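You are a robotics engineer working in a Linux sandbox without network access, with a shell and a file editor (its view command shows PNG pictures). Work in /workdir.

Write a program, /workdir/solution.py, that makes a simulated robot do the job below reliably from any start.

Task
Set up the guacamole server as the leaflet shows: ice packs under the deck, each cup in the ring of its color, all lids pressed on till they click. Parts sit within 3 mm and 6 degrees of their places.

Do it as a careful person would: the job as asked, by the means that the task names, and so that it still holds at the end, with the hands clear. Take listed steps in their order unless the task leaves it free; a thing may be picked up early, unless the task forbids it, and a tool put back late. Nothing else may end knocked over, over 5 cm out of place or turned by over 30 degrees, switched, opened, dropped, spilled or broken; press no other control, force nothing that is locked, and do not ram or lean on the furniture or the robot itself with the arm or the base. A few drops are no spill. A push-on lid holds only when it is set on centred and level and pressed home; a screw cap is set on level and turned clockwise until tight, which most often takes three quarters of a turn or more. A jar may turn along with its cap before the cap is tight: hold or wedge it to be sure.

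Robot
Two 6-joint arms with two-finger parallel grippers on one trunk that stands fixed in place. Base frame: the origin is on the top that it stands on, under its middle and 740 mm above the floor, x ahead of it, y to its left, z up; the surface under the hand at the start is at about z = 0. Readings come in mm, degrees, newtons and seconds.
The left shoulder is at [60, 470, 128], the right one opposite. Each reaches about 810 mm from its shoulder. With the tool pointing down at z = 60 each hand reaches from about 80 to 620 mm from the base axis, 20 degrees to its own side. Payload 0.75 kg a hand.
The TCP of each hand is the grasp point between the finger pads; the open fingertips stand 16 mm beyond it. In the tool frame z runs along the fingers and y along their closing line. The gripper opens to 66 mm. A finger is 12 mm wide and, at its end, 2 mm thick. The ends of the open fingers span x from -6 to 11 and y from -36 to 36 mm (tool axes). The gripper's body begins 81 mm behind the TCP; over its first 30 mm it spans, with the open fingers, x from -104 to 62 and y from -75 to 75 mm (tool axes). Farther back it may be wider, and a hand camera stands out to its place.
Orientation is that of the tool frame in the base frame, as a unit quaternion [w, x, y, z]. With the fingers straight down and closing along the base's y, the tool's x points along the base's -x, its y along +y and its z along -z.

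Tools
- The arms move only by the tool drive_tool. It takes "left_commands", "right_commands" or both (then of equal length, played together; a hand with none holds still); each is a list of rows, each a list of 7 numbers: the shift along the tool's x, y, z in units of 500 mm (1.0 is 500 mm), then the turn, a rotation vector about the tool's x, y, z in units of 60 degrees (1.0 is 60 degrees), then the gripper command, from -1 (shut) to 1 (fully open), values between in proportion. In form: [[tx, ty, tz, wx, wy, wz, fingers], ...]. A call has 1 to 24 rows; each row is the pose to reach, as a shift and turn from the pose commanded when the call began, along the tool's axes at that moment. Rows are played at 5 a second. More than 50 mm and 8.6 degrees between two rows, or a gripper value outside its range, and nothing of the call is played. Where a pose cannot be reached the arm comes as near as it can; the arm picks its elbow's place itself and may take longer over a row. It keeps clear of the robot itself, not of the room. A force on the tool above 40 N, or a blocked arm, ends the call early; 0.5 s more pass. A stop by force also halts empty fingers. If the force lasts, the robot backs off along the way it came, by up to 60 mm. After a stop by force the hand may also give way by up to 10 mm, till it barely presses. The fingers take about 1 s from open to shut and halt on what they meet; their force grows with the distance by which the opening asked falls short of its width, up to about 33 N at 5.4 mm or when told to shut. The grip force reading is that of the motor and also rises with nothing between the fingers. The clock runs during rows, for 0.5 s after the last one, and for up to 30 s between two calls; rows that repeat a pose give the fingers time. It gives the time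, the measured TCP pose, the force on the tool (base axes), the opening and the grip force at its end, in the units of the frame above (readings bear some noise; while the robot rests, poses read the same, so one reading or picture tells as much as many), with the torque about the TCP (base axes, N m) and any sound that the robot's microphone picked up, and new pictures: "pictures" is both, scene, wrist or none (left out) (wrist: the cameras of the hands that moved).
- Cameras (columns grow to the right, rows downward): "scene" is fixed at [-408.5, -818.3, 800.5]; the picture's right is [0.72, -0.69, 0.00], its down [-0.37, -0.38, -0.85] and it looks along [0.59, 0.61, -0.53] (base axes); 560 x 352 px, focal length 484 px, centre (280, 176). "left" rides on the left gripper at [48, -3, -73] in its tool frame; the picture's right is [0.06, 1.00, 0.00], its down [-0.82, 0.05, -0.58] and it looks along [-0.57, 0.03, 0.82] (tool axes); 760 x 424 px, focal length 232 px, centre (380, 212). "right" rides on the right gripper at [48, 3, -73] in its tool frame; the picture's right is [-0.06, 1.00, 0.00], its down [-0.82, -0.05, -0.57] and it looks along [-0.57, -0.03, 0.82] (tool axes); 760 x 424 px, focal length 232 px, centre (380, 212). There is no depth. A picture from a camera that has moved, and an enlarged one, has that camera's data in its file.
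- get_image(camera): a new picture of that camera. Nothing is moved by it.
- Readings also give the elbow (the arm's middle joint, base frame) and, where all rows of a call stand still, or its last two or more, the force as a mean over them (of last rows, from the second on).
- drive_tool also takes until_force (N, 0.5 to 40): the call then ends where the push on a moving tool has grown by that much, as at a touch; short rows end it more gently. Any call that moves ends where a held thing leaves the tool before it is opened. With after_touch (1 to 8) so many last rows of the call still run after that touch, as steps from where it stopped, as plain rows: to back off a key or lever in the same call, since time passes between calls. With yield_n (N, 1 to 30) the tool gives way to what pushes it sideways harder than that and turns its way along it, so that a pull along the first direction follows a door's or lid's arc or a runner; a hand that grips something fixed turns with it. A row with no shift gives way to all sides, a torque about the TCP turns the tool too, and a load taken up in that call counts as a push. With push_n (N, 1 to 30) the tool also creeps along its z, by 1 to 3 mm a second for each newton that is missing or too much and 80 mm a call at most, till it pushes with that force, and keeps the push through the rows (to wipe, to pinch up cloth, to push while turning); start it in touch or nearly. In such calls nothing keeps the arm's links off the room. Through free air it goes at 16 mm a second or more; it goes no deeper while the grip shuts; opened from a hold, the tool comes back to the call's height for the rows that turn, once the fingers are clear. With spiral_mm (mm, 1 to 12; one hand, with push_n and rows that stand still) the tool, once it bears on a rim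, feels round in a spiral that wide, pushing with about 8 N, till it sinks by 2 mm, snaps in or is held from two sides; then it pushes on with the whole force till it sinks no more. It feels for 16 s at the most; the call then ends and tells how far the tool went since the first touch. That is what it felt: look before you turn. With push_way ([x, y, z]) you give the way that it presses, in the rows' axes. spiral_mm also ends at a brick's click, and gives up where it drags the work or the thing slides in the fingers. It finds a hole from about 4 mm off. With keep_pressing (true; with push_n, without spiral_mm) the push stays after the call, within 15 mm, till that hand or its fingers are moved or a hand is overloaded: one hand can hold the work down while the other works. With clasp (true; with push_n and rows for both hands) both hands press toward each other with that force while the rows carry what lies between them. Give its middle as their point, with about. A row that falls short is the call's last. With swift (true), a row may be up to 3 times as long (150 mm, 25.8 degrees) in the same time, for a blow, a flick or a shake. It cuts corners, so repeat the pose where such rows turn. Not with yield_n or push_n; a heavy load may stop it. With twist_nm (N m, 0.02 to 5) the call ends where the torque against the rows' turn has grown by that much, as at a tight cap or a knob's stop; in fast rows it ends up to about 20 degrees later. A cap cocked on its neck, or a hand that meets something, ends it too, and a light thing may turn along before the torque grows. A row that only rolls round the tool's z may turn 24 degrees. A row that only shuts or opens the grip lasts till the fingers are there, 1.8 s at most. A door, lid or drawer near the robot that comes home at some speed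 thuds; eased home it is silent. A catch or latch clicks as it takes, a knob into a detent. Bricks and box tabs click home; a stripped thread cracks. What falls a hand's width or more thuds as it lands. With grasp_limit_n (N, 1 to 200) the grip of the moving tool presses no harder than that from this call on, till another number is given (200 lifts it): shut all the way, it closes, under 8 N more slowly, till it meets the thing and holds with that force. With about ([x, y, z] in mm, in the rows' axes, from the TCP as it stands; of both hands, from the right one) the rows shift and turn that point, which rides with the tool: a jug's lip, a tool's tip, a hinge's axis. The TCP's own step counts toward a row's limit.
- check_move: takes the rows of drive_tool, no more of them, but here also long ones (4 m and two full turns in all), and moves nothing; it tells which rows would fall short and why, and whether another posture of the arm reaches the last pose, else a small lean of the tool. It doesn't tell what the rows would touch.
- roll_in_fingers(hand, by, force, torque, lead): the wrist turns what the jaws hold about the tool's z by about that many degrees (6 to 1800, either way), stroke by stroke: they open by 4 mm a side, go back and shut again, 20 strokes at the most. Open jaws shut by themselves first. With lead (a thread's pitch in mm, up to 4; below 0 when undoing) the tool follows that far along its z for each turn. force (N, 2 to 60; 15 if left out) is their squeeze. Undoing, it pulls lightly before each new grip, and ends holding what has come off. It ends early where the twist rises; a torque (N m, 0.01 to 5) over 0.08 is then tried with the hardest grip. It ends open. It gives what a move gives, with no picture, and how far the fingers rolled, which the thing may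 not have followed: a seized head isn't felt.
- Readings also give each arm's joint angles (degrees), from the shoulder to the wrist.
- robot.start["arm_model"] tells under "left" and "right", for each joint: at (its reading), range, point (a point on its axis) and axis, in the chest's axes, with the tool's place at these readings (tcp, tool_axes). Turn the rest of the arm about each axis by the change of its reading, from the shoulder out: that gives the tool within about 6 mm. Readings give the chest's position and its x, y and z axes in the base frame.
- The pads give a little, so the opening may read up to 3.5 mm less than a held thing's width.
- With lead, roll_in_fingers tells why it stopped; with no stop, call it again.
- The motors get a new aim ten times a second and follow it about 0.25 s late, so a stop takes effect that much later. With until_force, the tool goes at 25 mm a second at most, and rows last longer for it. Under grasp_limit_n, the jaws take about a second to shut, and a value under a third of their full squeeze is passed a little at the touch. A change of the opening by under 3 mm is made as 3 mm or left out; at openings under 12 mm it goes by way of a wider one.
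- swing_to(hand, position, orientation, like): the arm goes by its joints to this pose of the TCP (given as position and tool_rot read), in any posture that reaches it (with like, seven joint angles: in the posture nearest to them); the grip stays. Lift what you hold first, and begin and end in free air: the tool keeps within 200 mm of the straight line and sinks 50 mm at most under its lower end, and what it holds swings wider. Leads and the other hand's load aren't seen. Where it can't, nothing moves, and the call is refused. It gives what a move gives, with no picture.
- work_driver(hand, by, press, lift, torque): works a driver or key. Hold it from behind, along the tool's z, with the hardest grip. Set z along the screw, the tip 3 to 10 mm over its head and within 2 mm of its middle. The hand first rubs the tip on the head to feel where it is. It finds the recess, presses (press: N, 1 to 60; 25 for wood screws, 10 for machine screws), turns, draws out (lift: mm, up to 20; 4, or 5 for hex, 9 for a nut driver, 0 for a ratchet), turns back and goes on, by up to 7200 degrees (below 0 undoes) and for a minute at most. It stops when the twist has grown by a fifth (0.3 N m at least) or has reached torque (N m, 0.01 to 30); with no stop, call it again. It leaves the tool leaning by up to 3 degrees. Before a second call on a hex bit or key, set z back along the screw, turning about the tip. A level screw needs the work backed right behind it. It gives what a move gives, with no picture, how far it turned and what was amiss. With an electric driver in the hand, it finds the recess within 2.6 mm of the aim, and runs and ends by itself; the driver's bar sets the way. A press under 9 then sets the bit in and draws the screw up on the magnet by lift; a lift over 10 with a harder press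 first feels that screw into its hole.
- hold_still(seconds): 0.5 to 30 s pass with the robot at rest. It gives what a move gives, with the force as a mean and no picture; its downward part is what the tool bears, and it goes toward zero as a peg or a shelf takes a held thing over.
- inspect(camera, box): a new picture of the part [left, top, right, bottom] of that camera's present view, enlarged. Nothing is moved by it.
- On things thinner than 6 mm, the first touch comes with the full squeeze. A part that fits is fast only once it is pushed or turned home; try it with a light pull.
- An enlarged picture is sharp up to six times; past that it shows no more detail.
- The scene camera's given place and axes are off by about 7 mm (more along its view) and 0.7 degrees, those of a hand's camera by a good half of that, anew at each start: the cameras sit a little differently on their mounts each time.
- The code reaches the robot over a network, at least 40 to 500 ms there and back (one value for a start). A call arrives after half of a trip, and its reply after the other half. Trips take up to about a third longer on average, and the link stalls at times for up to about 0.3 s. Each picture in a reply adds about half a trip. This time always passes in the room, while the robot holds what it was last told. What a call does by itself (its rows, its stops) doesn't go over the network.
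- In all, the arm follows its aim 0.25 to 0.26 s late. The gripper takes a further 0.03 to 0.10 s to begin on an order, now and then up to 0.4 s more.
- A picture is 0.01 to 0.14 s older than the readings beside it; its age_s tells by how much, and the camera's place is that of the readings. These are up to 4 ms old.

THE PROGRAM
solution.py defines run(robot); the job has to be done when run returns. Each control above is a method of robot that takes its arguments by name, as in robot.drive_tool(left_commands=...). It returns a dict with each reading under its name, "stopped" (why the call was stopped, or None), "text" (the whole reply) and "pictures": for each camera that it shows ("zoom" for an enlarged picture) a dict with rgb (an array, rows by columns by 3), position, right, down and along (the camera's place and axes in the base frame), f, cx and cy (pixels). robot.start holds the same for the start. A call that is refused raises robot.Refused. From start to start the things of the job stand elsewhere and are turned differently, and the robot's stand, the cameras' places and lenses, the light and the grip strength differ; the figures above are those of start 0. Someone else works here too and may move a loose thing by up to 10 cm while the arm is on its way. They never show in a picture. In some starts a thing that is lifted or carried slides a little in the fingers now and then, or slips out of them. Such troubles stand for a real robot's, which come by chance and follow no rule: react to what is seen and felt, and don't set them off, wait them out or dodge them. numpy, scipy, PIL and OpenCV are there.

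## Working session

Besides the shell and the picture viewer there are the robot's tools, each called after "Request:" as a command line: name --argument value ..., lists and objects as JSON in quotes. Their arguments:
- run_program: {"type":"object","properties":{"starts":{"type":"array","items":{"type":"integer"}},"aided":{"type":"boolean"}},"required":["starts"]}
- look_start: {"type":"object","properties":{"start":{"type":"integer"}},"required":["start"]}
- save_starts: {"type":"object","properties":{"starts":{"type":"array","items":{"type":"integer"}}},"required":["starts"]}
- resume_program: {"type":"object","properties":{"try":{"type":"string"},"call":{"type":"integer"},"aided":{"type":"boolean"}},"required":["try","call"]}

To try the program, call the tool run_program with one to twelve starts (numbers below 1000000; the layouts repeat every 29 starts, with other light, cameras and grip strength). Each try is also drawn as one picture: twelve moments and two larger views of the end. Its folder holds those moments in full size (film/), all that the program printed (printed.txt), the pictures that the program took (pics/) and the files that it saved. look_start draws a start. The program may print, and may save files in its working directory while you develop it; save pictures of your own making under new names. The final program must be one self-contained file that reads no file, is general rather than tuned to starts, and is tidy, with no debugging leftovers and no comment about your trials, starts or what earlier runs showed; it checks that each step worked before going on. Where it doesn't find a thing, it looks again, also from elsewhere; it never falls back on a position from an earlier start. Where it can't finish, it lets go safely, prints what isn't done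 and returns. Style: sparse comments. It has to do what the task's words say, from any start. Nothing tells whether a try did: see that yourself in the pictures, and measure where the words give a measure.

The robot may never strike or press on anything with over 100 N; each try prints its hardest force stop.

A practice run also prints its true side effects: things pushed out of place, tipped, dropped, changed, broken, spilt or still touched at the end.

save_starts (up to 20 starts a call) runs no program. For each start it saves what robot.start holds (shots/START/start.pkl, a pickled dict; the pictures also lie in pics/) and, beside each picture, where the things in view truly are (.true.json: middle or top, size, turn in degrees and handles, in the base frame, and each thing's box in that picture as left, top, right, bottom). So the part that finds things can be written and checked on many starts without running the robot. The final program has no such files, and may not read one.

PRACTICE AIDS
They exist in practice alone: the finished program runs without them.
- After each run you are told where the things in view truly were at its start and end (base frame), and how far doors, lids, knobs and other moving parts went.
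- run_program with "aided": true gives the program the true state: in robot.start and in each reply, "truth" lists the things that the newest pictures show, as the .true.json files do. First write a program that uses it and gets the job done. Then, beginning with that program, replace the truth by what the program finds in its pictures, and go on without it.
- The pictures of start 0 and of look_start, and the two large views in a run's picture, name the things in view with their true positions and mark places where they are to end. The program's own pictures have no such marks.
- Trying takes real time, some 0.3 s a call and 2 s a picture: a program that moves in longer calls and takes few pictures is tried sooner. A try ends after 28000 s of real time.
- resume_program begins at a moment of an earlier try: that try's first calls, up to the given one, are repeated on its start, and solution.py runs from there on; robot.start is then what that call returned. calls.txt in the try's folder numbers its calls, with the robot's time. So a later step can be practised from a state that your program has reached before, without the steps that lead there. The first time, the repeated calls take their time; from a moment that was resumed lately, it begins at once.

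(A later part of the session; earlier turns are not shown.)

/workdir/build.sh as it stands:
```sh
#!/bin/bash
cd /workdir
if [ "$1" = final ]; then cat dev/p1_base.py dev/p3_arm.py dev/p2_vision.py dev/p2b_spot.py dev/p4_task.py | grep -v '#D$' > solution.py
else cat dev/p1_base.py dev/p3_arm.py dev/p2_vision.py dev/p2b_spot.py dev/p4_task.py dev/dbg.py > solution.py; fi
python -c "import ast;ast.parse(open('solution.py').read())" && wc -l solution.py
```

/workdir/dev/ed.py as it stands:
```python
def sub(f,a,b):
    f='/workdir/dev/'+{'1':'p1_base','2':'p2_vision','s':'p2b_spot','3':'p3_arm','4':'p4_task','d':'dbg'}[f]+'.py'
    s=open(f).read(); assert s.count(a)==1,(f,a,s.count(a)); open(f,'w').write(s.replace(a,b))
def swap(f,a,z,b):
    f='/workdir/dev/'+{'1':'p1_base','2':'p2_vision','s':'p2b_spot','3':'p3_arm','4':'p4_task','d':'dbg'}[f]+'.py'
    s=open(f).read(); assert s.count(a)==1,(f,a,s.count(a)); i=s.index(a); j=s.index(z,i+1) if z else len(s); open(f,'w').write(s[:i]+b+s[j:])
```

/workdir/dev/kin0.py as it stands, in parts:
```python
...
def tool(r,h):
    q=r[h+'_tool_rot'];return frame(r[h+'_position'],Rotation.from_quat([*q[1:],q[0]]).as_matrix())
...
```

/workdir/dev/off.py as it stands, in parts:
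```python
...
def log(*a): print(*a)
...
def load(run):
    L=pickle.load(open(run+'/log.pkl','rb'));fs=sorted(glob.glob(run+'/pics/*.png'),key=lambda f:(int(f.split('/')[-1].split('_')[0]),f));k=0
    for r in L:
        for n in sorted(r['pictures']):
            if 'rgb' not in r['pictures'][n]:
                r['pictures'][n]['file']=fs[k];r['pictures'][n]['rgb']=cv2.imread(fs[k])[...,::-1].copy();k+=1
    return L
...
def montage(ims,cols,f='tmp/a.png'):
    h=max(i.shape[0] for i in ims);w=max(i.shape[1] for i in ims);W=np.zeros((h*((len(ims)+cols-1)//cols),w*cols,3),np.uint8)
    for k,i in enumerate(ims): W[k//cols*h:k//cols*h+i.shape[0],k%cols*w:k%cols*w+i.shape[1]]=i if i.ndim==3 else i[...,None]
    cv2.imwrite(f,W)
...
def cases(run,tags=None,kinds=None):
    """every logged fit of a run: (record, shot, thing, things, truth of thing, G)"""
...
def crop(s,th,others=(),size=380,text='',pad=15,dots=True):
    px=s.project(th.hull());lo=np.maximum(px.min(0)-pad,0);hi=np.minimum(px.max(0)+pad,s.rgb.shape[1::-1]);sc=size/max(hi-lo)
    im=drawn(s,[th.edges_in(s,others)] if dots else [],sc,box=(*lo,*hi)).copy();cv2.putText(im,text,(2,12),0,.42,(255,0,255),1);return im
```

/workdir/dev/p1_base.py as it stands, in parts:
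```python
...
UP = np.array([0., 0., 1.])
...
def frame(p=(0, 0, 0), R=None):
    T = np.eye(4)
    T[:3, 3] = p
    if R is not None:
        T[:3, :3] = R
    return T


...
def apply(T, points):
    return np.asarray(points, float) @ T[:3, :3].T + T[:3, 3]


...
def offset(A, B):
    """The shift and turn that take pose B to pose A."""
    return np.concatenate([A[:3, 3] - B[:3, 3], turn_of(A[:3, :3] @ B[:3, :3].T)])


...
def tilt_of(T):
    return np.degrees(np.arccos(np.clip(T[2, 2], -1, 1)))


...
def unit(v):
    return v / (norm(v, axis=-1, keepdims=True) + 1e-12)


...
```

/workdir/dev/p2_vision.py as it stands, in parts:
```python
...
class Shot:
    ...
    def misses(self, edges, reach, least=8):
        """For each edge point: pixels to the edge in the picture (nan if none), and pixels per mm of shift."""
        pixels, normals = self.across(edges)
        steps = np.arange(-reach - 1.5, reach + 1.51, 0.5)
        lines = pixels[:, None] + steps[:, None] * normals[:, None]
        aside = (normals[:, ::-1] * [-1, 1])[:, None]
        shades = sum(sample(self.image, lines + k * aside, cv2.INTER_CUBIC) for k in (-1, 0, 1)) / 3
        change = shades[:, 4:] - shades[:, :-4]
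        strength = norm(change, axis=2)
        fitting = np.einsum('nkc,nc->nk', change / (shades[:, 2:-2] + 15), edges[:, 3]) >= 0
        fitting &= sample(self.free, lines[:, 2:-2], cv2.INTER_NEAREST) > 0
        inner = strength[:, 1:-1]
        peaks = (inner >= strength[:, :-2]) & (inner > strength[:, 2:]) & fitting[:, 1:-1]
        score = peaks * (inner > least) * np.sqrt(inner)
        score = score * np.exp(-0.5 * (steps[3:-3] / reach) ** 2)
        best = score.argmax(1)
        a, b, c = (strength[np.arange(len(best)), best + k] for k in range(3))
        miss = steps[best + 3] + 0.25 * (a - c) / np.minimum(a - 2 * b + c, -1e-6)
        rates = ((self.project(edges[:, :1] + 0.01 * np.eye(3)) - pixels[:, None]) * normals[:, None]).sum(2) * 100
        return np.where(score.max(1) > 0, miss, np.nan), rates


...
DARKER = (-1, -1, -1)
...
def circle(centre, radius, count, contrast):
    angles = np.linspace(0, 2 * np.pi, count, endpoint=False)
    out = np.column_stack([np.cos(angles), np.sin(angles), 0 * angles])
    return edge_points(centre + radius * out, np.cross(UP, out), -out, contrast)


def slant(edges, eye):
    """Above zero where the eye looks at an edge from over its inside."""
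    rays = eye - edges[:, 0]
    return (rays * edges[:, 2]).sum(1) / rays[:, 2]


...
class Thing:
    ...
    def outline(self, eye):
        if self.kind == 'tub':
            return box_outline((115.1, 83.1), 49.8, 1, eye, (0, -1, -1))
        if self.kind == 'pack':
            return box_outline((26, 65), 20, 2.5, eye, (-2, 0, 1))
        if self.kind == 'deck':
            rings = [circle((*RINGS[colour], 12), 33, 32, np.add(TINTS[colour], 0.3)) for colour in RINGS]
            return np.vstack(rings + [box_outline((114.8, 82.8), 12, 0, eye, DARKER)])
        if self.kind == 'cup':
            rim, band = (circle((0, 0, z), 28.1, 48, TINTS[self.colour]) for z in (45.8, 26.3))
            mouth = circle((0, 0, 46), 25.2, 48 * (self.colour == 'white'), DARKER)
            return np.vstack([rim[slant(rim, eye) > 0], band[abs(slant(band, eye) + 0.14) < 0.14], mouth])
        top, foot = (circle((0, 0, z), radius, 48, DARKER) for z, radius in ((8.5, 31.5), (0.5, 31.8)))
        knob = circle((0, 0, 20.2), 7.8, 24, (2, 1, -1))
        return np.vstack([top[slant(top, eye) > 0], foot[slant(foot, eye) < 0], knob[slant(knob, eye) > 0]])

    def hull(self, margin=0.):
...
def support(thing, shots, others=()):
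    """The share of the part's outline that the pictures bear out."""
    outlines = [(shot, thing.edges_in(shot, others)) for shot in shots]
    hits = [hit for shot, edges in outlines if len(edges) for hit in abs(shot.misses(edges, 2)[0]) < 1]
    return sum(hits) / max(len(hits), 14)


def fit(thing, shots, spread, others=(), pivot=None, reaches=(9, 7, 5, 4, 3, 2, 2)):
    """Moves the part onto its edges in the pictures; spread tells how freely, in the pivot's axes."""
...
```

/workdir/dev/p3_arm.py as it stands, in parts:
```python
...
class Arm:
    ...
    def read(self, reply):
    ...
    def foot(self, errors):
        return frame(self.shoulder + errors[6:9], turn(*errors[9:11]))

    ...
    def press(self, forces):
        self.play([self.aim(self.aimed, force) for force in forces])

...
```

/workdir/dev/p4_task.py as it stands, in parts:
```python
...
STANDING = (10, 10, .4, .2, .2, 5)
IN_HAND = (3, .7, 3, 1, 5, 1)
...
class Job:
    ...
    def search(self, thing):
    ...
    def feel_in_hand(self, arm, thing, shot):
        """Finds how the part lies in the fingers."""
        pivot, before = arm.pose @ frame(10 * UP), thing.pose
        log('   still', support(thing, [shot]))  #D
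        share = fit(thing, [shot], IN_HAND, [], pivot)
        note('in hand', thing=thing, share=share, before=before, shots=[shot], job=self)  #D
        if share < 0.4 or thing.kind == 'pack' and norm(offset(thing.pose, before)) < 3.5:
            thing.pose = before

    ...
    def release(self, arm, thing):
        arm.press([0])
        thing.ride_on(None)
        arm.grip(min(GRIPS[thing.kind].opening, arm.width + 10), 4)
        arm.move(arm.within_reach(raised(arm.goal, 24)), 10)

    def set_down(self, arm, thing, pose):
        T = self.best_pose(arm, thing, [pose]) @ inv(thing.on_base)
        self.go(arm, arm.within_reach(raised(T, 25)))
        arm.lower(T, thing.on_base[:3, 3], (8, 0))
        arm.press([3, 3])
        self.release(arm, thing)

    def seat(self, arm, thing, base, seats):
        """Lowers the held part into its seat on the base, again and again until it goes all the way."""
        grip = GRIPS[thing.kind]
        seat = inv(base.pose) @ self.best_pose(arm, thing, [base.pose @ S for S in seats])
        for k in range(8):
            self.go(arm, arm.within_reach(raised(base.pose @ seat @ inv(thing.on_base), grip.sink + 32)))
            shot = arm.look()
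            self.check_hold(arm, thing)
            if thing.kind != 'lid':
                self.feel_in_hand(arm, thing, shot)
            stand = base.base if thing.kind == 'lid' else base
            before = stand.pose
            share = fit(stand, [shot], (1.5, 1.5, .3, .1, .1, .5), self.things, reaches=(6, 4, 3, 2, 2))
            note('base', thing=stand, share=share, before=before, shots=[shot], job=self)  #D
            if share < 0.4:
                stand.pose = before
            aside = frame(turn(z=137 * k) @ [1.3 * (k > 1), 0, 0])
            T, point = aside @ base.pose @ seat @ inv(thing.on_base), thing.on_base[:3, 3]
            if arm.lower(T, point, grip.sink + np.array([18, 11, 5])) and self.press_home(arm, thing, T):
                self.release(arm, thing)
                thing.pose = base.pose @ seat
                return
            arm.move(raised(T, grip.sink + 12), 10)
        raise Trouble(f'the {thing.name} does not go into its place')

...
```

View /workdir/tmp/a.png

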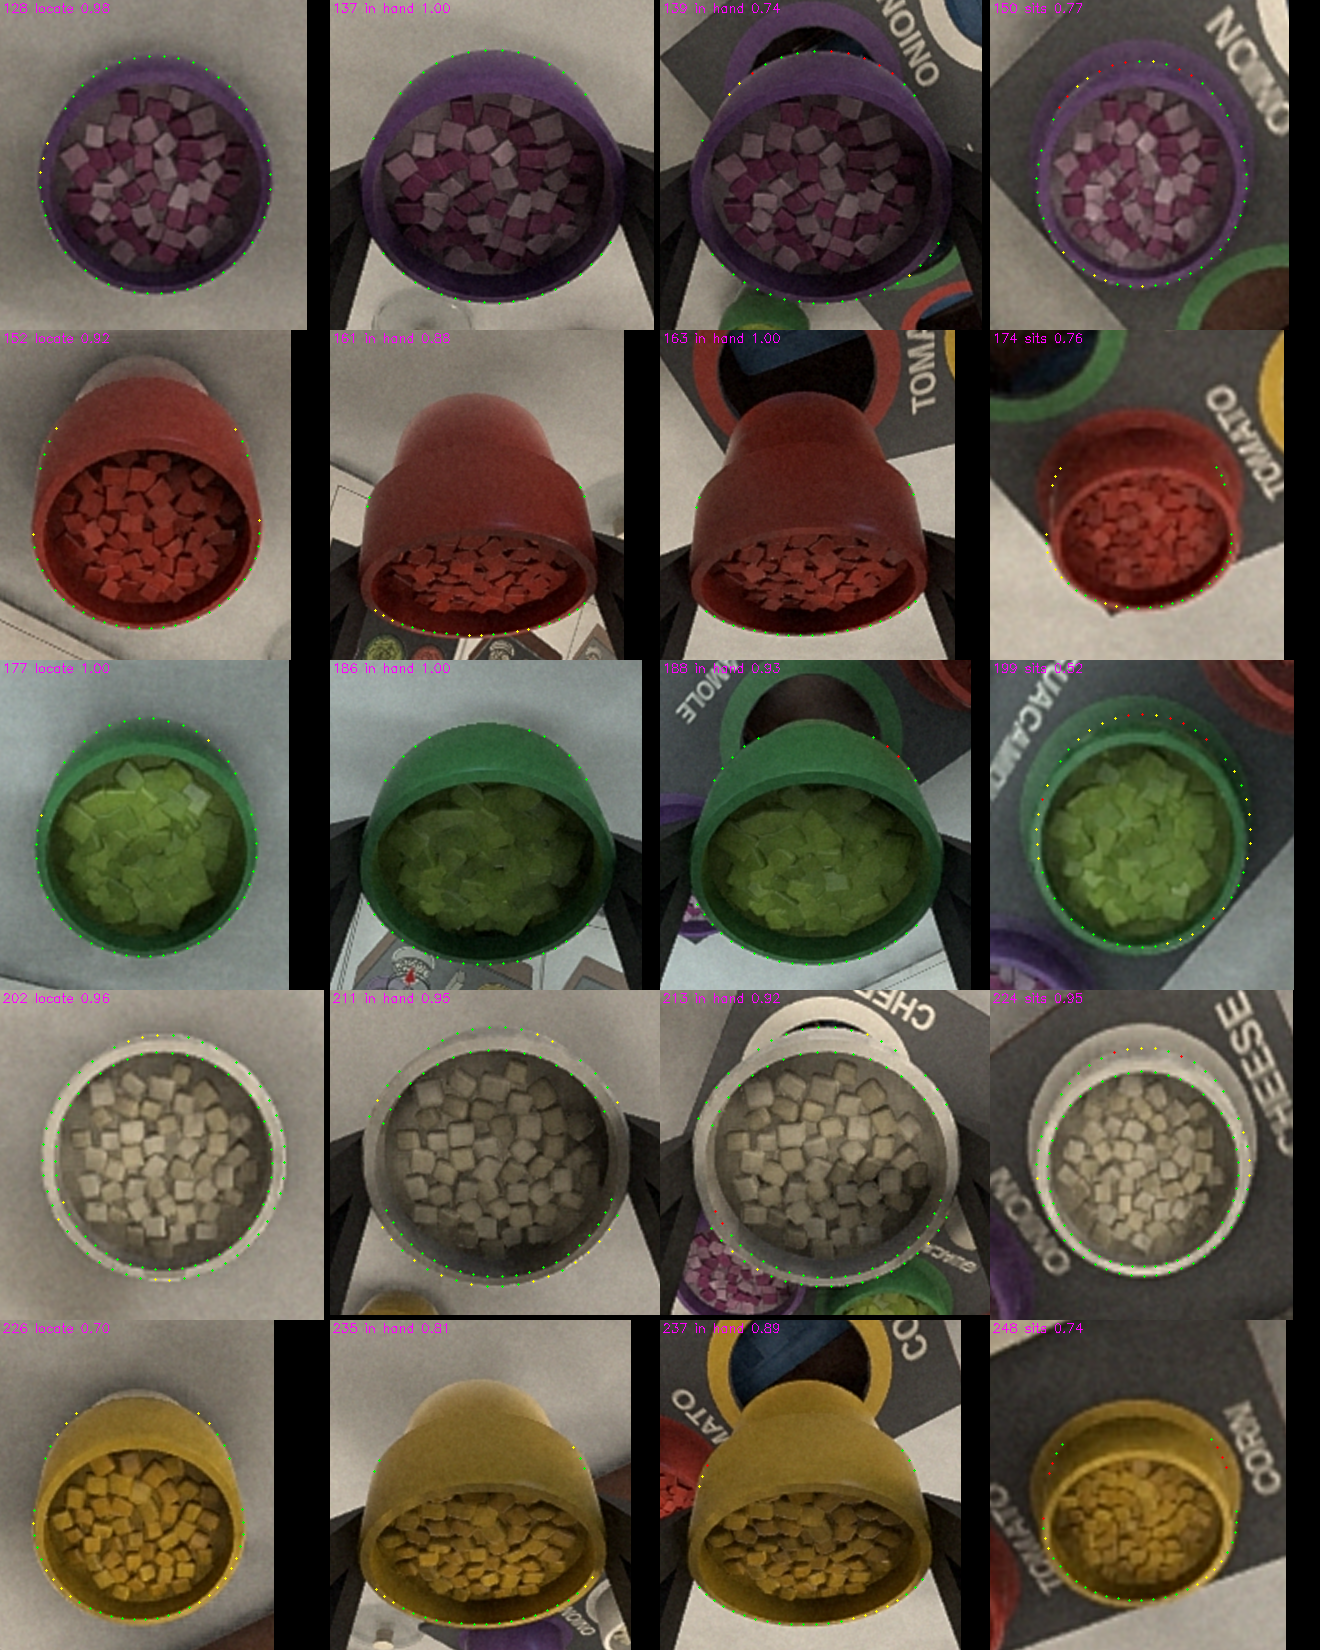

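```bash
cd /workdir && rm -f tmp/a.png && python - <<'E'
exec(open('dev/ed.py').read())
sub('2',"""        change = shades[:, 4:] - shades[:, :-4]
        strength = norm(change, axis=2)
        fitting = np.einsum('nkc,nc->nk', change / (shades[:, 2:-2] + 15), edges[:, 3]) >= 0
""","""        strength = norm(shades[:, 4:] - shades[:, :-4], axis=2)
        level = np.einsum('nkc,nc->nk', np.log(abs(shades) / self.white + 0.08), unit(edges[:, 3]))
        coloured = (edges[:, 3].any(1) & (edges[:, 3].sum(1) == 0))[:, None]
        fitting = (level[:, 4:] - level[:, :-4] >= 0.05 * coloured) & ((level[:, 4:] > 0.12) | ~coloured)
""")
sub('2',"20, 2.5, eye, (-2, 0, 1))","20, 2.5, eye, (-1, 0, 1))")
sub('2',"""            mouth = circle((0, 0, 46), 25.2, 48 * (self.colour == 'white'), DARKER)
""","""            mouth = circle((0, 0, 46), 25.2, 48, DARKER)
""")
sub('2',"""        knob = circle((0, 0, 20.2), 7.8, 24, (2, 1, -1))
        return np.vstack([top[slant(top, eye) > 0], foot[slant(foot, eye) < 0], knob[slant(knob, eye) > 0]])
""","""        knob, stem = (circle((0, 0, z), radius, 24, (0, 0, 0)) for z, radius in ((20.2, 7.8), (9, 7)))
        far, near = np.vstack([top, knob]), np.vstack([foot, stem])
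        return np.vstack([far[slant(far, eye) > 0], near[slant(near, eye) < 0]])
""")
E
cat > tmp/t6.py <<'E'
exec(open('dev/off.py').read())
ims=[]
for f,s,th,things,t in cases('runs/019_start1',None,['pack','lid','cup']):
    old=apply(th.pose,MID[th.kind]*UP)-t['mid']
    th.pose=f['before']
    if f['tag']=='in hand': sh=fit(th,[s],(3,.7,3,.3,.3,.3) if th.kind=='lid' else IN_HAND,[],s.tool@frame(10*UP))
    elif f['tag']=='sits': sh=fit(th,[s],(3,3,3,3,3,2),things)
    else: sh=fit(th,[s],STANDING,things)
    print(f['i'],f['tag'],th.name,round(f['share'],2),round(sh,2),old,apply(th.pose,MID[th.kind]*UP)-t['mid'],t['tilt'],round(tilt_of(th.pose),1))
    if th.kind=='lid' and not 436<f['i']<455: ims.append(crop(s,th,things if f['tag']!='in hand' else (),size=330,text=f"{f['i']} {f['tag']} {sh:.2f}"))
montage(ims,5)
E
python tmp/t6.py
```

```text
53 locate pack 1.0 1.0 [0.49 0.63 0.01] [0.49 0.63 0.01] 0 0.1
62 in hand pack 0.85 1.0 [ 0.23 -0.5  -0.33] [ 0.23 -0.59 -0.35] 0 0.5
64 in hand pack 0.89 1.0 [-0.29  0.95 -0.83] [-0.3   0.95 -0.83] 1 0.6
74 sits pack 1.0 1.0 [ 0.72  0.43 -1.37] [ 0.7   0.43 -1.42] 0 0.3
77 locate pack 1.0 1.0 [0.15 0.33 0.06] [0.15 0.33 0.06] 0 0.1
86 in hand pack 1.0 1.0 [ 0.27  1.25 -0.33] [ 0.27  1.25 -0.33] 1 0.7
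90 in hand pack 0.8 1.0 [-4.86  0.51 -0.74] [ 0.1   0.58 -0.68] 0 0.4
101 sits pack 0.64 1.0 [-6.46 -0.23 -2.35] [ 0.03  0.42 -0.38] 3 2.7
128 locate purple cup 0.98 0.94 [ 0.66 -0.3   0.17] [ 0.44 -0.38  0.7 ] 0 0.1
137 in hand purple cup 1.0 0.64 [-0.51 -0.95  1.8 ] [-0.84 -1.04  2.72] 0 0.2
139 in hand purple cup 0.74 0.73 [-0.31 -0.13  1.01] [-0.39 -0.47  1.72] 1 1.7
150 sits purple cup 0.77 0.76 [-0.41 -0.82  1.93] [-0.   -0.49  2.58] 0 0.4
152 locate red cup 0.92 0.88 [1.62 0.32 0.38] [ 1.05 -0.26  1.04] 0 0.1
161 in hand red cup 0.88 0.73 [ 0.11 -0.86  1.13] [ 0.22 -1.21  1.87] 0 0.4
163 in hand red cup 1.0 0.66 [ 0.04 -0.66  1.07] [-0.02 -0.69  1.33] 1 1.0
174 sits red cup 0.76 0.62 [ 1.41  1.26 -1.98] [-0.32 -0.37  1.02] 3 2.1
177 locate green cup 1.0 0.92 [-0.08  0.7   0.05] [-0.25  0.65  0.5 ] 0 0.2
186 in hand green cup 1.0 0.95 [-0.18  0.24  0.22] [-0.63  0.13  1.  ] 0 0.6
188 in hand green cup 0.93 0.89 [-0.01  1.48  1.45] [-0.18  1.59  2.  ] 2 2.1
199 sits green cup 0.52 0.82 [ 0.26  2.44 -0.44] [0.28 0.98 2.54] 0 0.8
202 locate white cup 0.96 0.96 [-0.17 -0.83  1.4 ] [-0.17 -0.83  1.4 ] 0 0.1
211 in hand white cup 0.95 0.95 [-0.42 -0.86  1.39] [-0.42 -0.86  1.39] 0 0.5
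213 in hand white cup 0.92 0.92 [-0.79 -1.    2.43] [-0.79 -1.    2.43] 1 0.2
224 sits white cup 0.95 0.95 [-0.73 -0.75  1.9 ] [-0.8  -0.81  2.1 ] 0 0.3
226 locate yellow cup 0.7 0.92 [ 0.32 -0.93 -0.48] [ 0.53 -0.31  1.07] 0 0.1
235 in hand yellow cup 0.81 0.92 [ 0.28  0.34 -0.54] [-0.69 -0.47  1.7 ] 0 0.4
237 in hand yellow cup 0.89 0.74 [-0.4  -0.09  0.05] [-0.65 -0.45  0.53] 1 1.1
248 sits yellow cup 0.74 0.83 [-1.29 -1.99  0.6 ] [ 0.28 -0.64  1.88] 0 0.4
250 locate lid 0.69 0.68 [ 2.15  0.4  -1.15] [ 1.68  0.1  -0.79] 0 0.1
259 in hand lid 0.44 0.5 [1.01 0.57 0.05] [0.86 0.21 0.35] 1 0.9
273 sits lid 0.46 0.53 [ 0.95  3.52 -3.19] [ 1.41  4.24 -3.81] 3 6.7
276 locate lid 0.74 0.75 [ 0.59 -0.06 -0.49] [ 0.6  -0.16 -0.54] 0 0.1
285 in hand lid 0.58 0.55 [ 0.27 -0.51  1.05] [ 0.15  0.49 -0.66] 0 0.6
308 sits lid 0.34 0.47 [0.31 0.26 0.43] [0.36 0.56 1.34] 0 3.4
311 locate lid 0.79 0.78 [ 0.94 -0.42 -0.26] [ 1.01 -0.5  -0.22] 0 0.1
320 in hand lid 0.39 0.62 [2.14 0.55 1.88] [-0.02 -0.62  2.36] 0 0.2
334 sits lid 0.28 0.44 [-0.14  0.03 -0.29] [-1.18 -2.6   2.28] 0 11.5
336 locate lid 0.74 0.79 [-0.4   0.54 -0.57] [-0.41  0.74 -0.74] 0 0.0
345 in hand lid 0.49 0.65 [-0.44  2.4   5.25] [-0.42  0.16  0.65] 0 0.4
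435 locate lid 0.18 0.31 [-1.06 -1.2   6.39] [-0.71 -0.64  6.63] 0 1.1
435 locate2 lid 0.39 0.31 [-2.   -2.17  6.23] [-0.71 -0.64  6.63] 0 1.1
437 locate lid 0.79 0.89 [-1.27 -1.28  6.54] [-0.97 -0.99  6.5 ] 0 1.0
439 locate lid 0.46 0.33 [-2.32 -2.17  5.89] [-1.99 -2.04  5.89] 0 1.0
439 locate2 lid 0.48 0.33 [-2.25 -2.27  5.83] [-1.99 -2.04  5.89] 0 1.0
441 locate lid 0.82 0.81 [-1.49 -1.71  6.3 ] [-1.23 -1.46  6.23] 0 1.0
443 locate lid 0.46 0.41 [-2.2  -2.01  5.66] [-1.94 -1.87  5.59] 0 0.9
443 locate2 lid 0.48 0.41 [-2.17 -2.12  5.64] [-1.94 -1.87  5.59] 0 0.9
445 locate lid 0.84 0.81 [-1.36 -1.85  6.06] [-1.14 -1.6   6.01] 0 1.0
447 locate lid 0.36 0.33 [-1.89 -1.95  5.48] [-1.55 -1.75  5.33] 0 0.9
447 locate2 lid 0.45 0.33 [-1.94 -2.06  5.55] [-1.55 -1.75  5.33] 0 0.9
449 locate lid 0.84 0.81 [-1.33 -1.96  5.82] [-1.13 -1.73  5.77] 0 0.9
451 locate lid 0.41 0.39 [-1.83 -2.28  5.2 ] [-1.49 -2.1   5.03] 0 0.9
451 locate2 lid 0.51 0.39 [-1.82 -2.3   5.14] [-1.49 -2.1   5.03] 0 0.9
460 in hand lid 0.57 0.65 [1.07 0.35 1.83] [-0.03 -0.71  0.66] 1 0.4
475 sits lid 0.31 0.46 [0.13 0.68 0.88] [ 0.18  1.32 -0.55] 0 6.7
477 locate lid 0.53 0.55 [ 1.16 -0.4  -0.11] [ 1.33 -0.26 -0.3 ] 0 0.0
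477 locate2 lid 0.52 0.55 [ 1.35 -0.33 -0.27] [ 1.33 -0.26 -0.3 ] 0 0.0
486 in hand lid 0.59 0.79 [ 0.29 -0.54  1.72] [ 0.12 -0.59  1.94] 0 0.4
499 sits lid 0.52 0.54 [-0.34 -0.56  1.09] [-0.2  -0.47  0.47] 0 0.6
```

View /workdir/tmp/a.png

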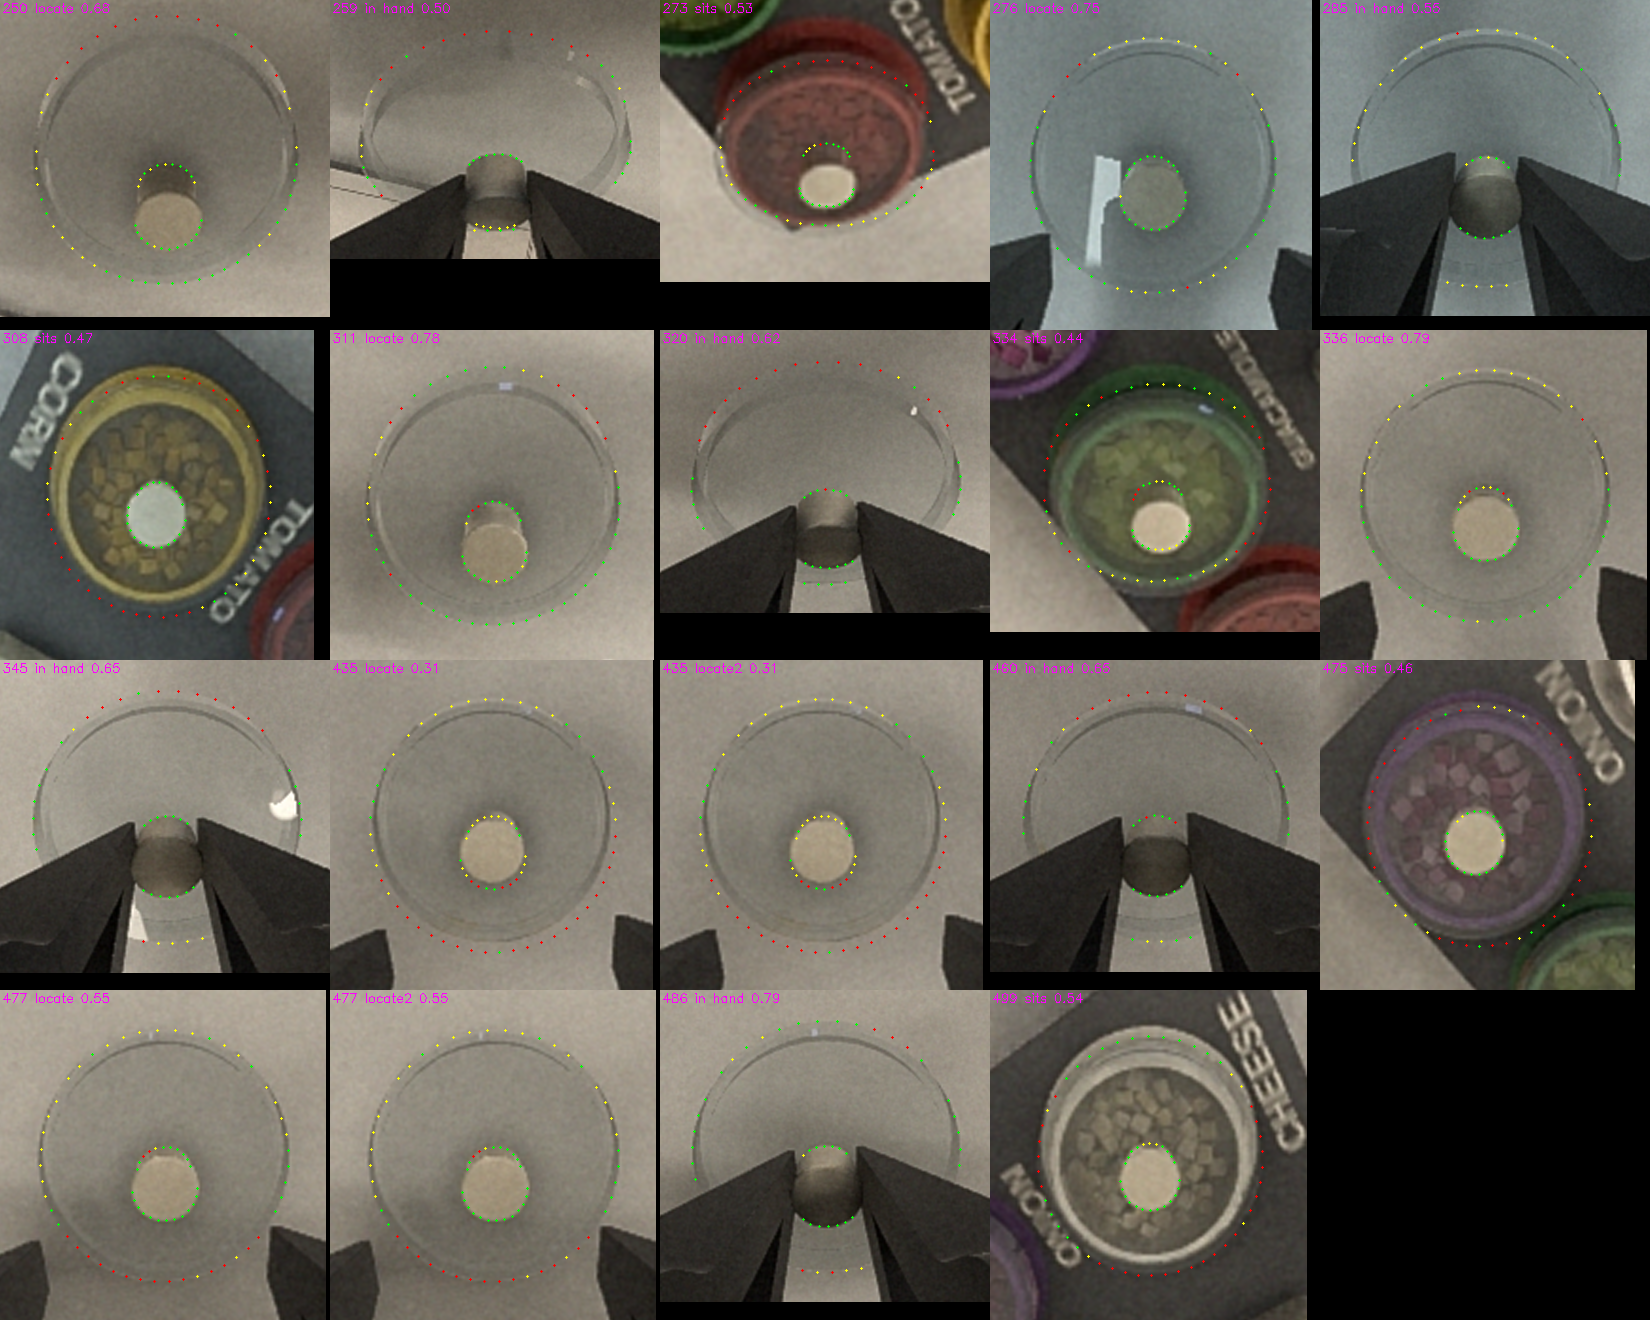

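```bash
cd /workdir && python - <<'E'
exec(open('dev/ed.py').read())
sub('2',"25.2, 48, DARKER","25.6, 48, DARKER")
sub('4',"""        share = fit(thing, [shot], IN_HAND, [], pivot)
""","""        share = fit(thing, [shot], (3, .7, 1, .3, .3, .3) if thing.kind == 'lid' else IN_HAND, [], pivot)
""")
sub('4',"""        log('   still', support(thing, [shot]))  #D
""","")
sub('4',"if share < 0.4 or thing.kind == 'pack' and norm(offset(thing.pose, before)) < 3.5:","if share < 0.4:")
sub('4',"""        arm.press([3, 3])
        self.release(arm, thing)
""","""        arm.press([3, 3])
        self.release(arm, thing)
        thing.pose = pose
""")
sub('4',"""            if thing.kind != 'lid':
                self.feel_in_hand(arm, thing, shot)
""","""            keep = thing.pose
            self.feel_in_hand(arm, thing, shot)
            if thing.kind == 'lid':
                thing.pose = keep
""")
sub('4',"for k in range(8):","for k in range(5):")
E
./build.sh
```

```text
1261 solution.py
```

Request:
run_program --starts '[0,2,3,4]' --aided true

```text
start 0: the program ran to its end; ended at 971 s after 514 calls; force stops 0; side effects: none; picture: runs/020_start0/film.png
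truly, at the start (base frame, mm): ice tub middle [211.0, 104.0, 25.0], turned 10.0 degrees; ice pack middle [496.0, 426.0, 10.0], turned -174.0 degrees; ice pack middle [470.0, 132.0, 10.0], turned -26.0 degrees; cup deck middle [271.0, 387.0, 18.0], turned -123.0 degrees; green cup middle [39.0, -86.0, 23.0], turned 91.0 degrees; red cup middle [335.0, -294.0, 23.0], turned -95.0 degrees; purple cup middle [590.0, -239.0, 23.0], turned -177.0 degrees; yellow cup middle [451.0, -87.0, 23.0], turned 11.0 degrees; white cup middle [353.0, -71.0, 23.0], turned -131.0 degrees; cup lid middle [240.0, -62.0, 11.0], turned 161.0 degrees; cup lid middle [402.0, -181.0, 11.0], turned -161.0 degrees; cup lid middle [232.0, -290.0, 11.0], turned -116.0 degrees; cup lid middle [504.0, -255.0, 11.0], turned -89.0 degrees; cup lid middle [464.0, 5.0, 11.0], turned -97.0 degrees; pit collar middle [342.0, -393.0, 12.0], turned -90.0 degrees; guacamole server leaflet middle [641.0, 68.0, 133.0], turned -92.0 degrees
truly, at the end (base frame, mm): ice tub middle [212.0, 103.0, 25.0], turned 10.0 degrees; cup deck middle [212.0, 103.0, 61.0], turned -170.0 degrees; green cup middle [220.0, 57.0, 51.0], turned -3.0 degrees; red cup middle [290.0, 71.0, 51.0], turned 82.0 degrees; purple cup middle [149.0, 46.0, 51.0], turned -24.0 degrees; yellow cup middle [278.0, 149.0, 51.0], turned -67.0 degrees; white cup middle [136.0, 125.0, 51.0], turned -24.0 degrees; cup lid middle [278.0, 149.0, 78.0], turned -26.0 degrees; cup lid middle [290.0, 71.0, 78.0], turned -136.0 degrees; cup lid middle [220.0, 57.0, 78.0], turned -124.0 degrees; cup lid middle [149.0, 46.0, 78.0], turned -31.0 degrees; cup lid middle [136.0, 125.0, 78.0], turned -136.0 degrees; tall glass middle [342.0, -480.0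, 45.0], turned -90.0 degrees; pit collar middle [254.0, -480.0, 12.0], turned -90.0 degrees; pit collar middle [254.0, -393.0, 12.0], turned -90.0 degrees; pit collar middle [342.0, -393.0, 12.0], turned -90.0 degrees
The server is set up.

start 2: the program ran to its end; ended at 765 s after 395 calls; force stops 0; side effects: none; picture: runs/020_start2/film.png
truly, at the start (base frame, mm): ice tub middle [316.0, 89.0, 25.0], turned -86.0 degrees; ice pack middle [454.0, 384.0, 10.0], turned -13.0 degrees; ice pack middle [463.0, 205.0, 10.0], turned 0.0 degrees; cup deck middle [258.0, 377.0, 18.0], turned 64.0 degrees; green cup middle [271.0, -106.0, 23.0], turned 90.0 degrees; red cup middle [353.0, -256.0, 23.0], turned -92.0 degrees; purple cup middle [483.0, -123.0, 23.0], turned -76.0 degrees; yellow cup middle [147.0, -76.0, 23.0], turned 112.0 degrees; white cup middle [375.0, -98.0, 23.0], turned -173.0 degrees; cup lid middle [152.0, 37.0, 11.0], turned -64.0 degrees; cup lid middle [160.0, -183.0, 11.0], turned 169.0 degrees; cup lid middle [91.0, -286.0, 11.0], turned 97.0 degrees; cup lid middle [618.0, -160.0, 11.0], turned -21.0 degrees; guacamole server leaflet middle [628.0, 150.0, 133.0], turned -85.0 degrees; pit collar middle [342.0, -393.0, 12.0], turned -90.0 degrees; tall glass middle [427.0, -398.0, 45.0], turned -90.0 degrees
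truly, at the end (base frame, mm): ice tub middle [316.0, 89.0, 25.0], turned -86.0 degrees; cup deck middle [316.0, 90.0, 61.0], turned -87.0 degrees; green cup middle [363.0, 92.0, 51.0], turned 109.0 degrees; red cup middle [357.0, 164.0, 51.0], turned 12.0 degrees; purple cup middle [366.0, 21.0, 51.0], turned -62.0 degrees; yellow cup middle [280.0, 160.0, 51.0], turned 146.0 degrees; white cup middle [287.0, 16.0, 51.0], turned -154.0 degrees; cup lid middle [280.0, 160.0, 78.0], turned -46.0 degrees; cup lid middle [363.0, 92.0, 78.0], turned -158.0 degrees; cup lid middle [287.0, 16.0, 78.0], turned 86.0 degrees; cup lid middle [366.0, 21.0, 78.0], turned 13.0 degrees; cup lid middle [357.0, 164.0, 78.0], turned 61.0 degrees; tall glass middle [342.0, -480.0, 45.0], turned -90.0 degrees; pit collar middle [254.0, -480.0, 12.0], turned -90.0 degrees; pit collar middle [254.0, -393.0, 12.0], turned -90.0 degrees; pit collar middle [342.0, -393.0, 12.0], turned -90.0 degrees
The server is set up.

start 3: the program ran to its end; ended at 715 s after 388 calls; force stops 0; side effects: none; picture: runs/020_start3/film.png
truly, at the start (base frame, mm): ice tub middle [307.0, -20.0, 25.0], turned -90.0 degrees; ice pack middle [490.0, 252.0, 10.0], turned -117.0 degrees; ice pack middle [460.0, 34.0, 10.0], turned 165.0 degrees; cup deck middle [193.0, 263.0, 18.0], turned -115.0 degrees; green cup middle [364.0, -340.0, 23.0], turned 13.0 degrees; red cup middle [257.0, -371.0, 23.0], turned 4.0 degrees; purple cup middle [446.0, -193.0, 23.0], turned -127.0 degrees; yellow cup middle [571.0, -309.0, 23.0], turned -15.0 degrees; white cup middle [162.0, -156.0, 23.0], turned -53.0 degrees; cup lid middle [117.0, 26.0, 11.0], turned 109.0 degrees;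 cup lid middle [194.0, -253.0, 11.0], turned -90.0 degrees; cup lid middle [97.0, -286.0, 11.0], turned 10.0 degrees; cup lid middle [472.0, -353.0, 11.0], turned -133.0 degrees; cup lid middle [313.0, -234.0, 11.0], turned -2.0 degrees; guacamole server leaflet middle [623.0, -37.0, 133.0], turned -89.0 degrees; tall glass middle [427.0, -498.0, 45.0], turned -90.0 degrees
truly, at the end (base frame, mm): ice tub middle [307.0, -17.0, 25.0], turned -90.0 degrees; cup deck middle [308.0, -17.0, 61.0], turned -90.0 degrees; green cup middle [353.0, -17.0, 51.0], turned 43.0 degrees; red cup middle [352.0, 56.0, 51.0], turned -101.0 degrees; purple cup middle [354.0, -88.0, 51.0], turned -135.0 degrees; yellow cup middle [275.0, 56.0, 51.0], turned -44.0 degrees; white cup middle [275.0, -89.0, 51.0], turned -69.0 degrees; cup lid middle [275.0, 56.0, 78.0], turned 51.0 degrees; cup lid middle [353.0, -17.0, 78.0], turned -91.0 degrees; cup lid middle [275.0, -89.0, 78.0], turned -4.0 degrees; cup lid middle [354.0, -88.0, 78.0], turned -94.0 degrees; cup lid middle [352.0, 56.0, 78.0], turned 15.0 degrees; pit collar middle [254.0, -493.0, 12.0], turned -90.0 degrees; tall glass middle [342.0, -580.0, 45.0], turned -90.0 degrees; pit collar middle [342.0, -493.0, 12.0], turned -90.0 degrees; tall glass middle [427.0, -498.0, 45.0], turned -90.0 degrees
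The server is set up.

start 4: the program ran to its end; ended at 758 s after 439 calls; force stops 0; side effects: none; picture: runs/020_start4/film.png
truly, at the start (base frame, mm): ice tub middle [307.0, 30.0, 25.0], turned -90.0 degrees; ice pack middle [510.0, 400.0, 10.0], turned -177.0 degrees; ice pack middle [452.0, 188.0, 10.0], turned 0.0 degrees; cup deck middle [250.0, 340.0, 18.0], turned 74.0 degrees; green cup middle [134.0, 31.0, 23.0], turned 112.0 degrees; red cup middle [333.0, -346.0, 23.0], turned 30.0 degrees; purple cup middle [164.0, -175.0, 23.0], turned -155.0 degrees; yellow cup middle [441.0, -120.0, 23.0], turned -96.0 degrees; white cup middle [327.0, -255.0, 23.0], turned -70.0 degrees; cup lid middle [278.0, -146.0, 11.0], turned -73.0 degrees; cup lid middle [122.0, -295.0, 11.0], turned 164.0 degrees; cup lid middle [544.0, -264.0, 11.0], turned -87.0 degrees; cup lid middle [447.0, -250.0, 11.0], turned -41.0 degrees; cup lid middle [455.0, 7.0, 11.0], turned 122.0 degrees; guacamole server leaflet middle [626.0, 9.0, 133.0], turned -92.0 degrees; tall glass middle [427.0, -448.0, 45.0], turned -90.0 degrees
truly, at the end (base frame, mm): ice tub middle [309.0, 29.0, 25.0], turned -90.0 degrees; cup deck middle [309.0, 29.0, 61.0], turned -90.0 degrees; green cup middle [355.0, 29.0, 51.0], turned 72.0 degrees; red cup middle [355.0, 101.0, 51.0], turned -100.0 degrees; purple cup middle [354.0, -42.0, 51.0], turned 170.0 degrees; yellow cup middle [276.0, 100.0, 51.0], turned -79.0 degrees; white cup middle [277.0, -43.0, 51.0], turned -52.0 degrees; cup lid middle [276.0, 100.0, 78.0], turned -57.0 degrees; cup lid middle [277.0, -43.0, 78.0], turned 151.0 degrees; cup lid middle [354.0, -42.0, 78.0], turned -131.0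 degrees; cup lid middle [355.0, 29.0, 78.0], turned -8.0 degrees; cup lid middle [355.0, 101.0, 78.0], turned 125.0 degrees; tall glass middle [342.0, -530.0, 45.0], turned -90.0 degrees; pit collar middle [254.0, -443.0, 12.0], turned -90.0 degrees; pit collar middle [342.0, -443.0, 12.0], turned -90.0 degrees; pit collar middle [254.0, -530.0, 12.0], turned -90.0 degrees
The server is set up.
```

```bash
cd /workdir && cat > dev/sum.py <<'E'
import sys,re,glob,pickle,numpy as np
RINGS = {'purple': (72, 46), 'red': (-72, 46), 'green': (0, 46), 'white': (72, -33), 'yellow': (-72, -33)}
def rel(a,b):
    y=np.radians(b['yaw']);d=np.subtract(a['centre'],b['centre']);return np.array([d[0]*np.cos(y)+d[1]*np.sin(y),-d[0]*np.sin(y)+d[1]*np.cos(y),d[2]])
def nums(s): return np.array([float(x) for x in re.findall(r'-?\d+\.?\d*',s)])
for run in sorted(glob.glob(f'/workdir/runs/{sys.argv[1]}*'),key=lambda r:(r[:17],int(r.split('start')[1]))):
    lines=open(run+'/log.txt').read().splitlines();L=pickle.load(open(run+'/log.pkl','rb'))
    packs={}
    for r in L:
        tr=r['truth'] or [];tub=[t for t in tr if t['name']=='ice tub']
        for t in tr:
            if tub and t['name']=='ice pack':
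                d=rel(t,tub[0])
                if abs(d[0])<100 and abs(d[1])<50: packs[d[0]>0]=(round(abs(d[0])-55),round(d[1]),round(d[2]+9),t['tilt'])
    downs=[l.split()[3] if 'cup' not in l else 'cup' for l in lines if ' down ' in l]
    print('==',run[14:],open(run+'/printed.txt').read().strip()[:150],'| packs',list(packs.values()),'snaps',sum('snap' in l for l in lines),'downs',[downs.count(k) for k in('pack','deck','cup','lid')],'relays',sum('] plan' in l and not l.endswith('False') for l in lines),'maxF',round(max(np.linalg.norm(r[h+'_ft_force']) for r in L for h in('left','right') if h+'_ft_force' in r)),lines[-1])
    if len(sys.argv)>2 and sys.argv[2]=='q': continue
    for l in lines:
        show=re.search('TROUBLE|SLIDE|locate2|stopped|Error|File|refused|ODD',l) or 'TEXT' in l and 'snap' not in l
        m=re.search(r'err \[([^\]]*)\]',l)
        if m and abs(nums(m[1])).max()>(3 if 'survey' in l else 2.6) and 'sits lid' not in l: show=True
        if show: print(re.sub(' +',' ',l)[:170])
E
python dev/sum.py 020
```

```text
== 020_start0 The server is set up. | packs [(1, 1, 0, 0), (0, -1, 0, 0)] snaps 5 downs [2, 1, 5, 5] relays 0 maxF 29 [514 970s] cpu 49.69
[141 308s] TRUE SLIDE purple cup [-1.5 -0.2 23.4] tilt 0 [149.0, 46.0, 52.0] w 56.0
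[362 712s] TROUBLE the lid does not go into its place
[406 784s] TROUBLE the lid does not go into its place
[450 857s] TROUBLE the lid does not go into its place
[501 947s] TRUE SLIDE lid [ 2.7 -0.6 15.5] tilt 2 [148.0, 46.0, 116.0] w 14.2
== 020_start2 The server is set up. | packs [(1, 0, 0, 0), (0, 0, 0, 0)] snaps 5 downs [2, 1, 5, 5] relays 1 maxF 28 [395 765s] cpu 45.92
[268 545s] locate2 lid 0.59 [-0.2 -0. -0.1 0. 0.1 -0.5] err [ 0.1 -0.2 -0.6] tilt 0 0.1
== 020_start3 The server is set up. | packs [(2, 0, 0, 0), (-2, 0, 0, 0)] snaps 5 downs [2, 1, 6, 5] relays 0 maxF 28 [388 715s] cpu 42.89
[136 288s] in hand purple cup 0.49 [ 1.6 -0.2 -4.5 -0. 0.2 -0. ] err [-1.2 -0.4 4.4] tilt 1 0.7
[138 291s] in hand purple cup 0.47 [ 1.1 0.1 -0.7 -0.1 0.9 0. ] err [-1.8 -1.5 4.9] tilt 0 0.9
[186 373s] in hand green cup 0.42 [-1.5 1.3 -2.5 -1.6 -2.6 -0.1] err [0.8 1.2 3. ] tilt 0 2.8
[188 378s] in hand green cup 0.57 [ 4.5 -0.7 -3.1 0.8 3.9 -0. ] err [-0.9 -0.7 4.6] tilt 3 4.0
[197 392s] in hand green cup 0.56 [ 0.4 -0.2 -0. 0.3 0.7 -0. ] err [-1. -1.5 4.5] tilt 1 1.4
[247 482s] TRUE SLIDE yellow cup [-0.2 1.3 23.8] tilt 7 [312.0, 7.0, 181.0] w 56.0
[315 599s] locate2 lid 0.53 [ 1. 1.3 -0.3 -0. -0. -1.3] err [ 0.6 1.5 -0.8] tilt 0 0.0
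[341 640s] locate2 lid 0.58 [-0.5 0.9 0.2 -0. 0. -1.5] err [ 0.4 -0. -0.3] tilt 0 0.0
== 020_start4 The server is set up. | packs [(0, 0, 0, 0), (0, -1, 0, 0)] snaps 5 downs [2, 1, 5, 5] relays 0 maxF 31 [439 758s] cpu 51.01
[162 319s] TRUE SLIDE red cup [-6.2 -0.7 24.8] tilt 5 [353.0, 99.0, 90.0] w 55.8
[277 508s] locate2 lid 0.43 [ 0.8 2.5 -0.8 -0. 0. -1. ] err [ 0.3 2.4 -1.3] tilt 0 0.0
[281 514s] locate2 lid 0.5 [ 0.6 -0. -0.2 -0.1 0.1 -1. ] err [-0.1 0.2 -0.5] tilt 0 0.1
[285 521s] locate2 lid 0.44 [ 0.4 0.2 -0.3 -0. 0.1 -0.9] err [ 0.1 0.3 -0.5] tilt 0 0.1
[289 527s] locate2 lid 0.36 [ 1. 2.2 -0.8 -0.1 0.1 -1. ] err [ 0.3 2.2 -0.9] tilt 0 0.0
[293 533s] locate2 lid 0.49 [ 0.5 -0.2 -0.3 -0.1 0.1 -1. ] err [ 0. 0.2 -0.3] tilt 0 0.1
[295 536s] TROUBLE the lid does not stay in view
[299 543s] locate2 lid 0.49 [ 0.2 0.2 -0.2 -0.1 0.1 -0.9] err [-0.3 0.2 -0.1] tilt 0 0.1
[303 549s] locate2 lid 0.47 [ 0. -0.1 -0.1 -0.2 0.2 -0.9] err [-0.4 -0.1 0.1] tilt 0 0.1
[307 555s] locate2 lid 0.47 [ 0.1 -0.2 -0.1 -0.2 0.2 -0.9] err [-0.5 -0.1 0.2] tilt 0 0.1
[311 561s] locate2 lid 0.46 [-0.2 -0.4 -0.1 -0.2 0.2 -0.9] err [-0.5 -0.1 0.3] tilt 0 0.1
[315 568s] locate2 lid 0.42 [-0. 0.2 -0.3 -0.2 0.2 -1. ] err [-0.4 -0.1 0.3] tilt 0 0.1
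[317 571s] TROUBLE the lid does not stay in view
[321 577s] locate2 lid 0.29 [ 1.4 2.4 -0.8 -0.2 0.1 -0.9] err [ 0.4 2. -0. ] tilt 0 0.0
[325 583s] locate2 lid 0.24 [ 1. 2.2 -0.7 -0.2 0.1 -1. ] err [0.3 1.8 0.1] tilt 0 0.0
[329 590s] locate2 lid 0.49 [-0.1 -0.4 -0.2 -0.3 0.2 -0.9] err [-0.5 -0.6 0.8] tilt 0 0.1
[333 596s] locate2 lid 0.5 [-0.4 -0.3 -0.1 -0.3 0.2 -1. ] err [-0.9 -0.6 1. ] tilt 0 0.1
[337 602s] locate2 lid 0.53 [ 0.4 -0.5 -0.1 -0.3 0.2 -1. ] err [-0.4 -0.8 1.1] tilt 0 0.1
[415 720s] locate2 lid 0.58 [-2. 0.2 -0.4 -0.1 -0. -0.8] err [-0.4 -0.8 -0.9] tilt 0 0.1
```

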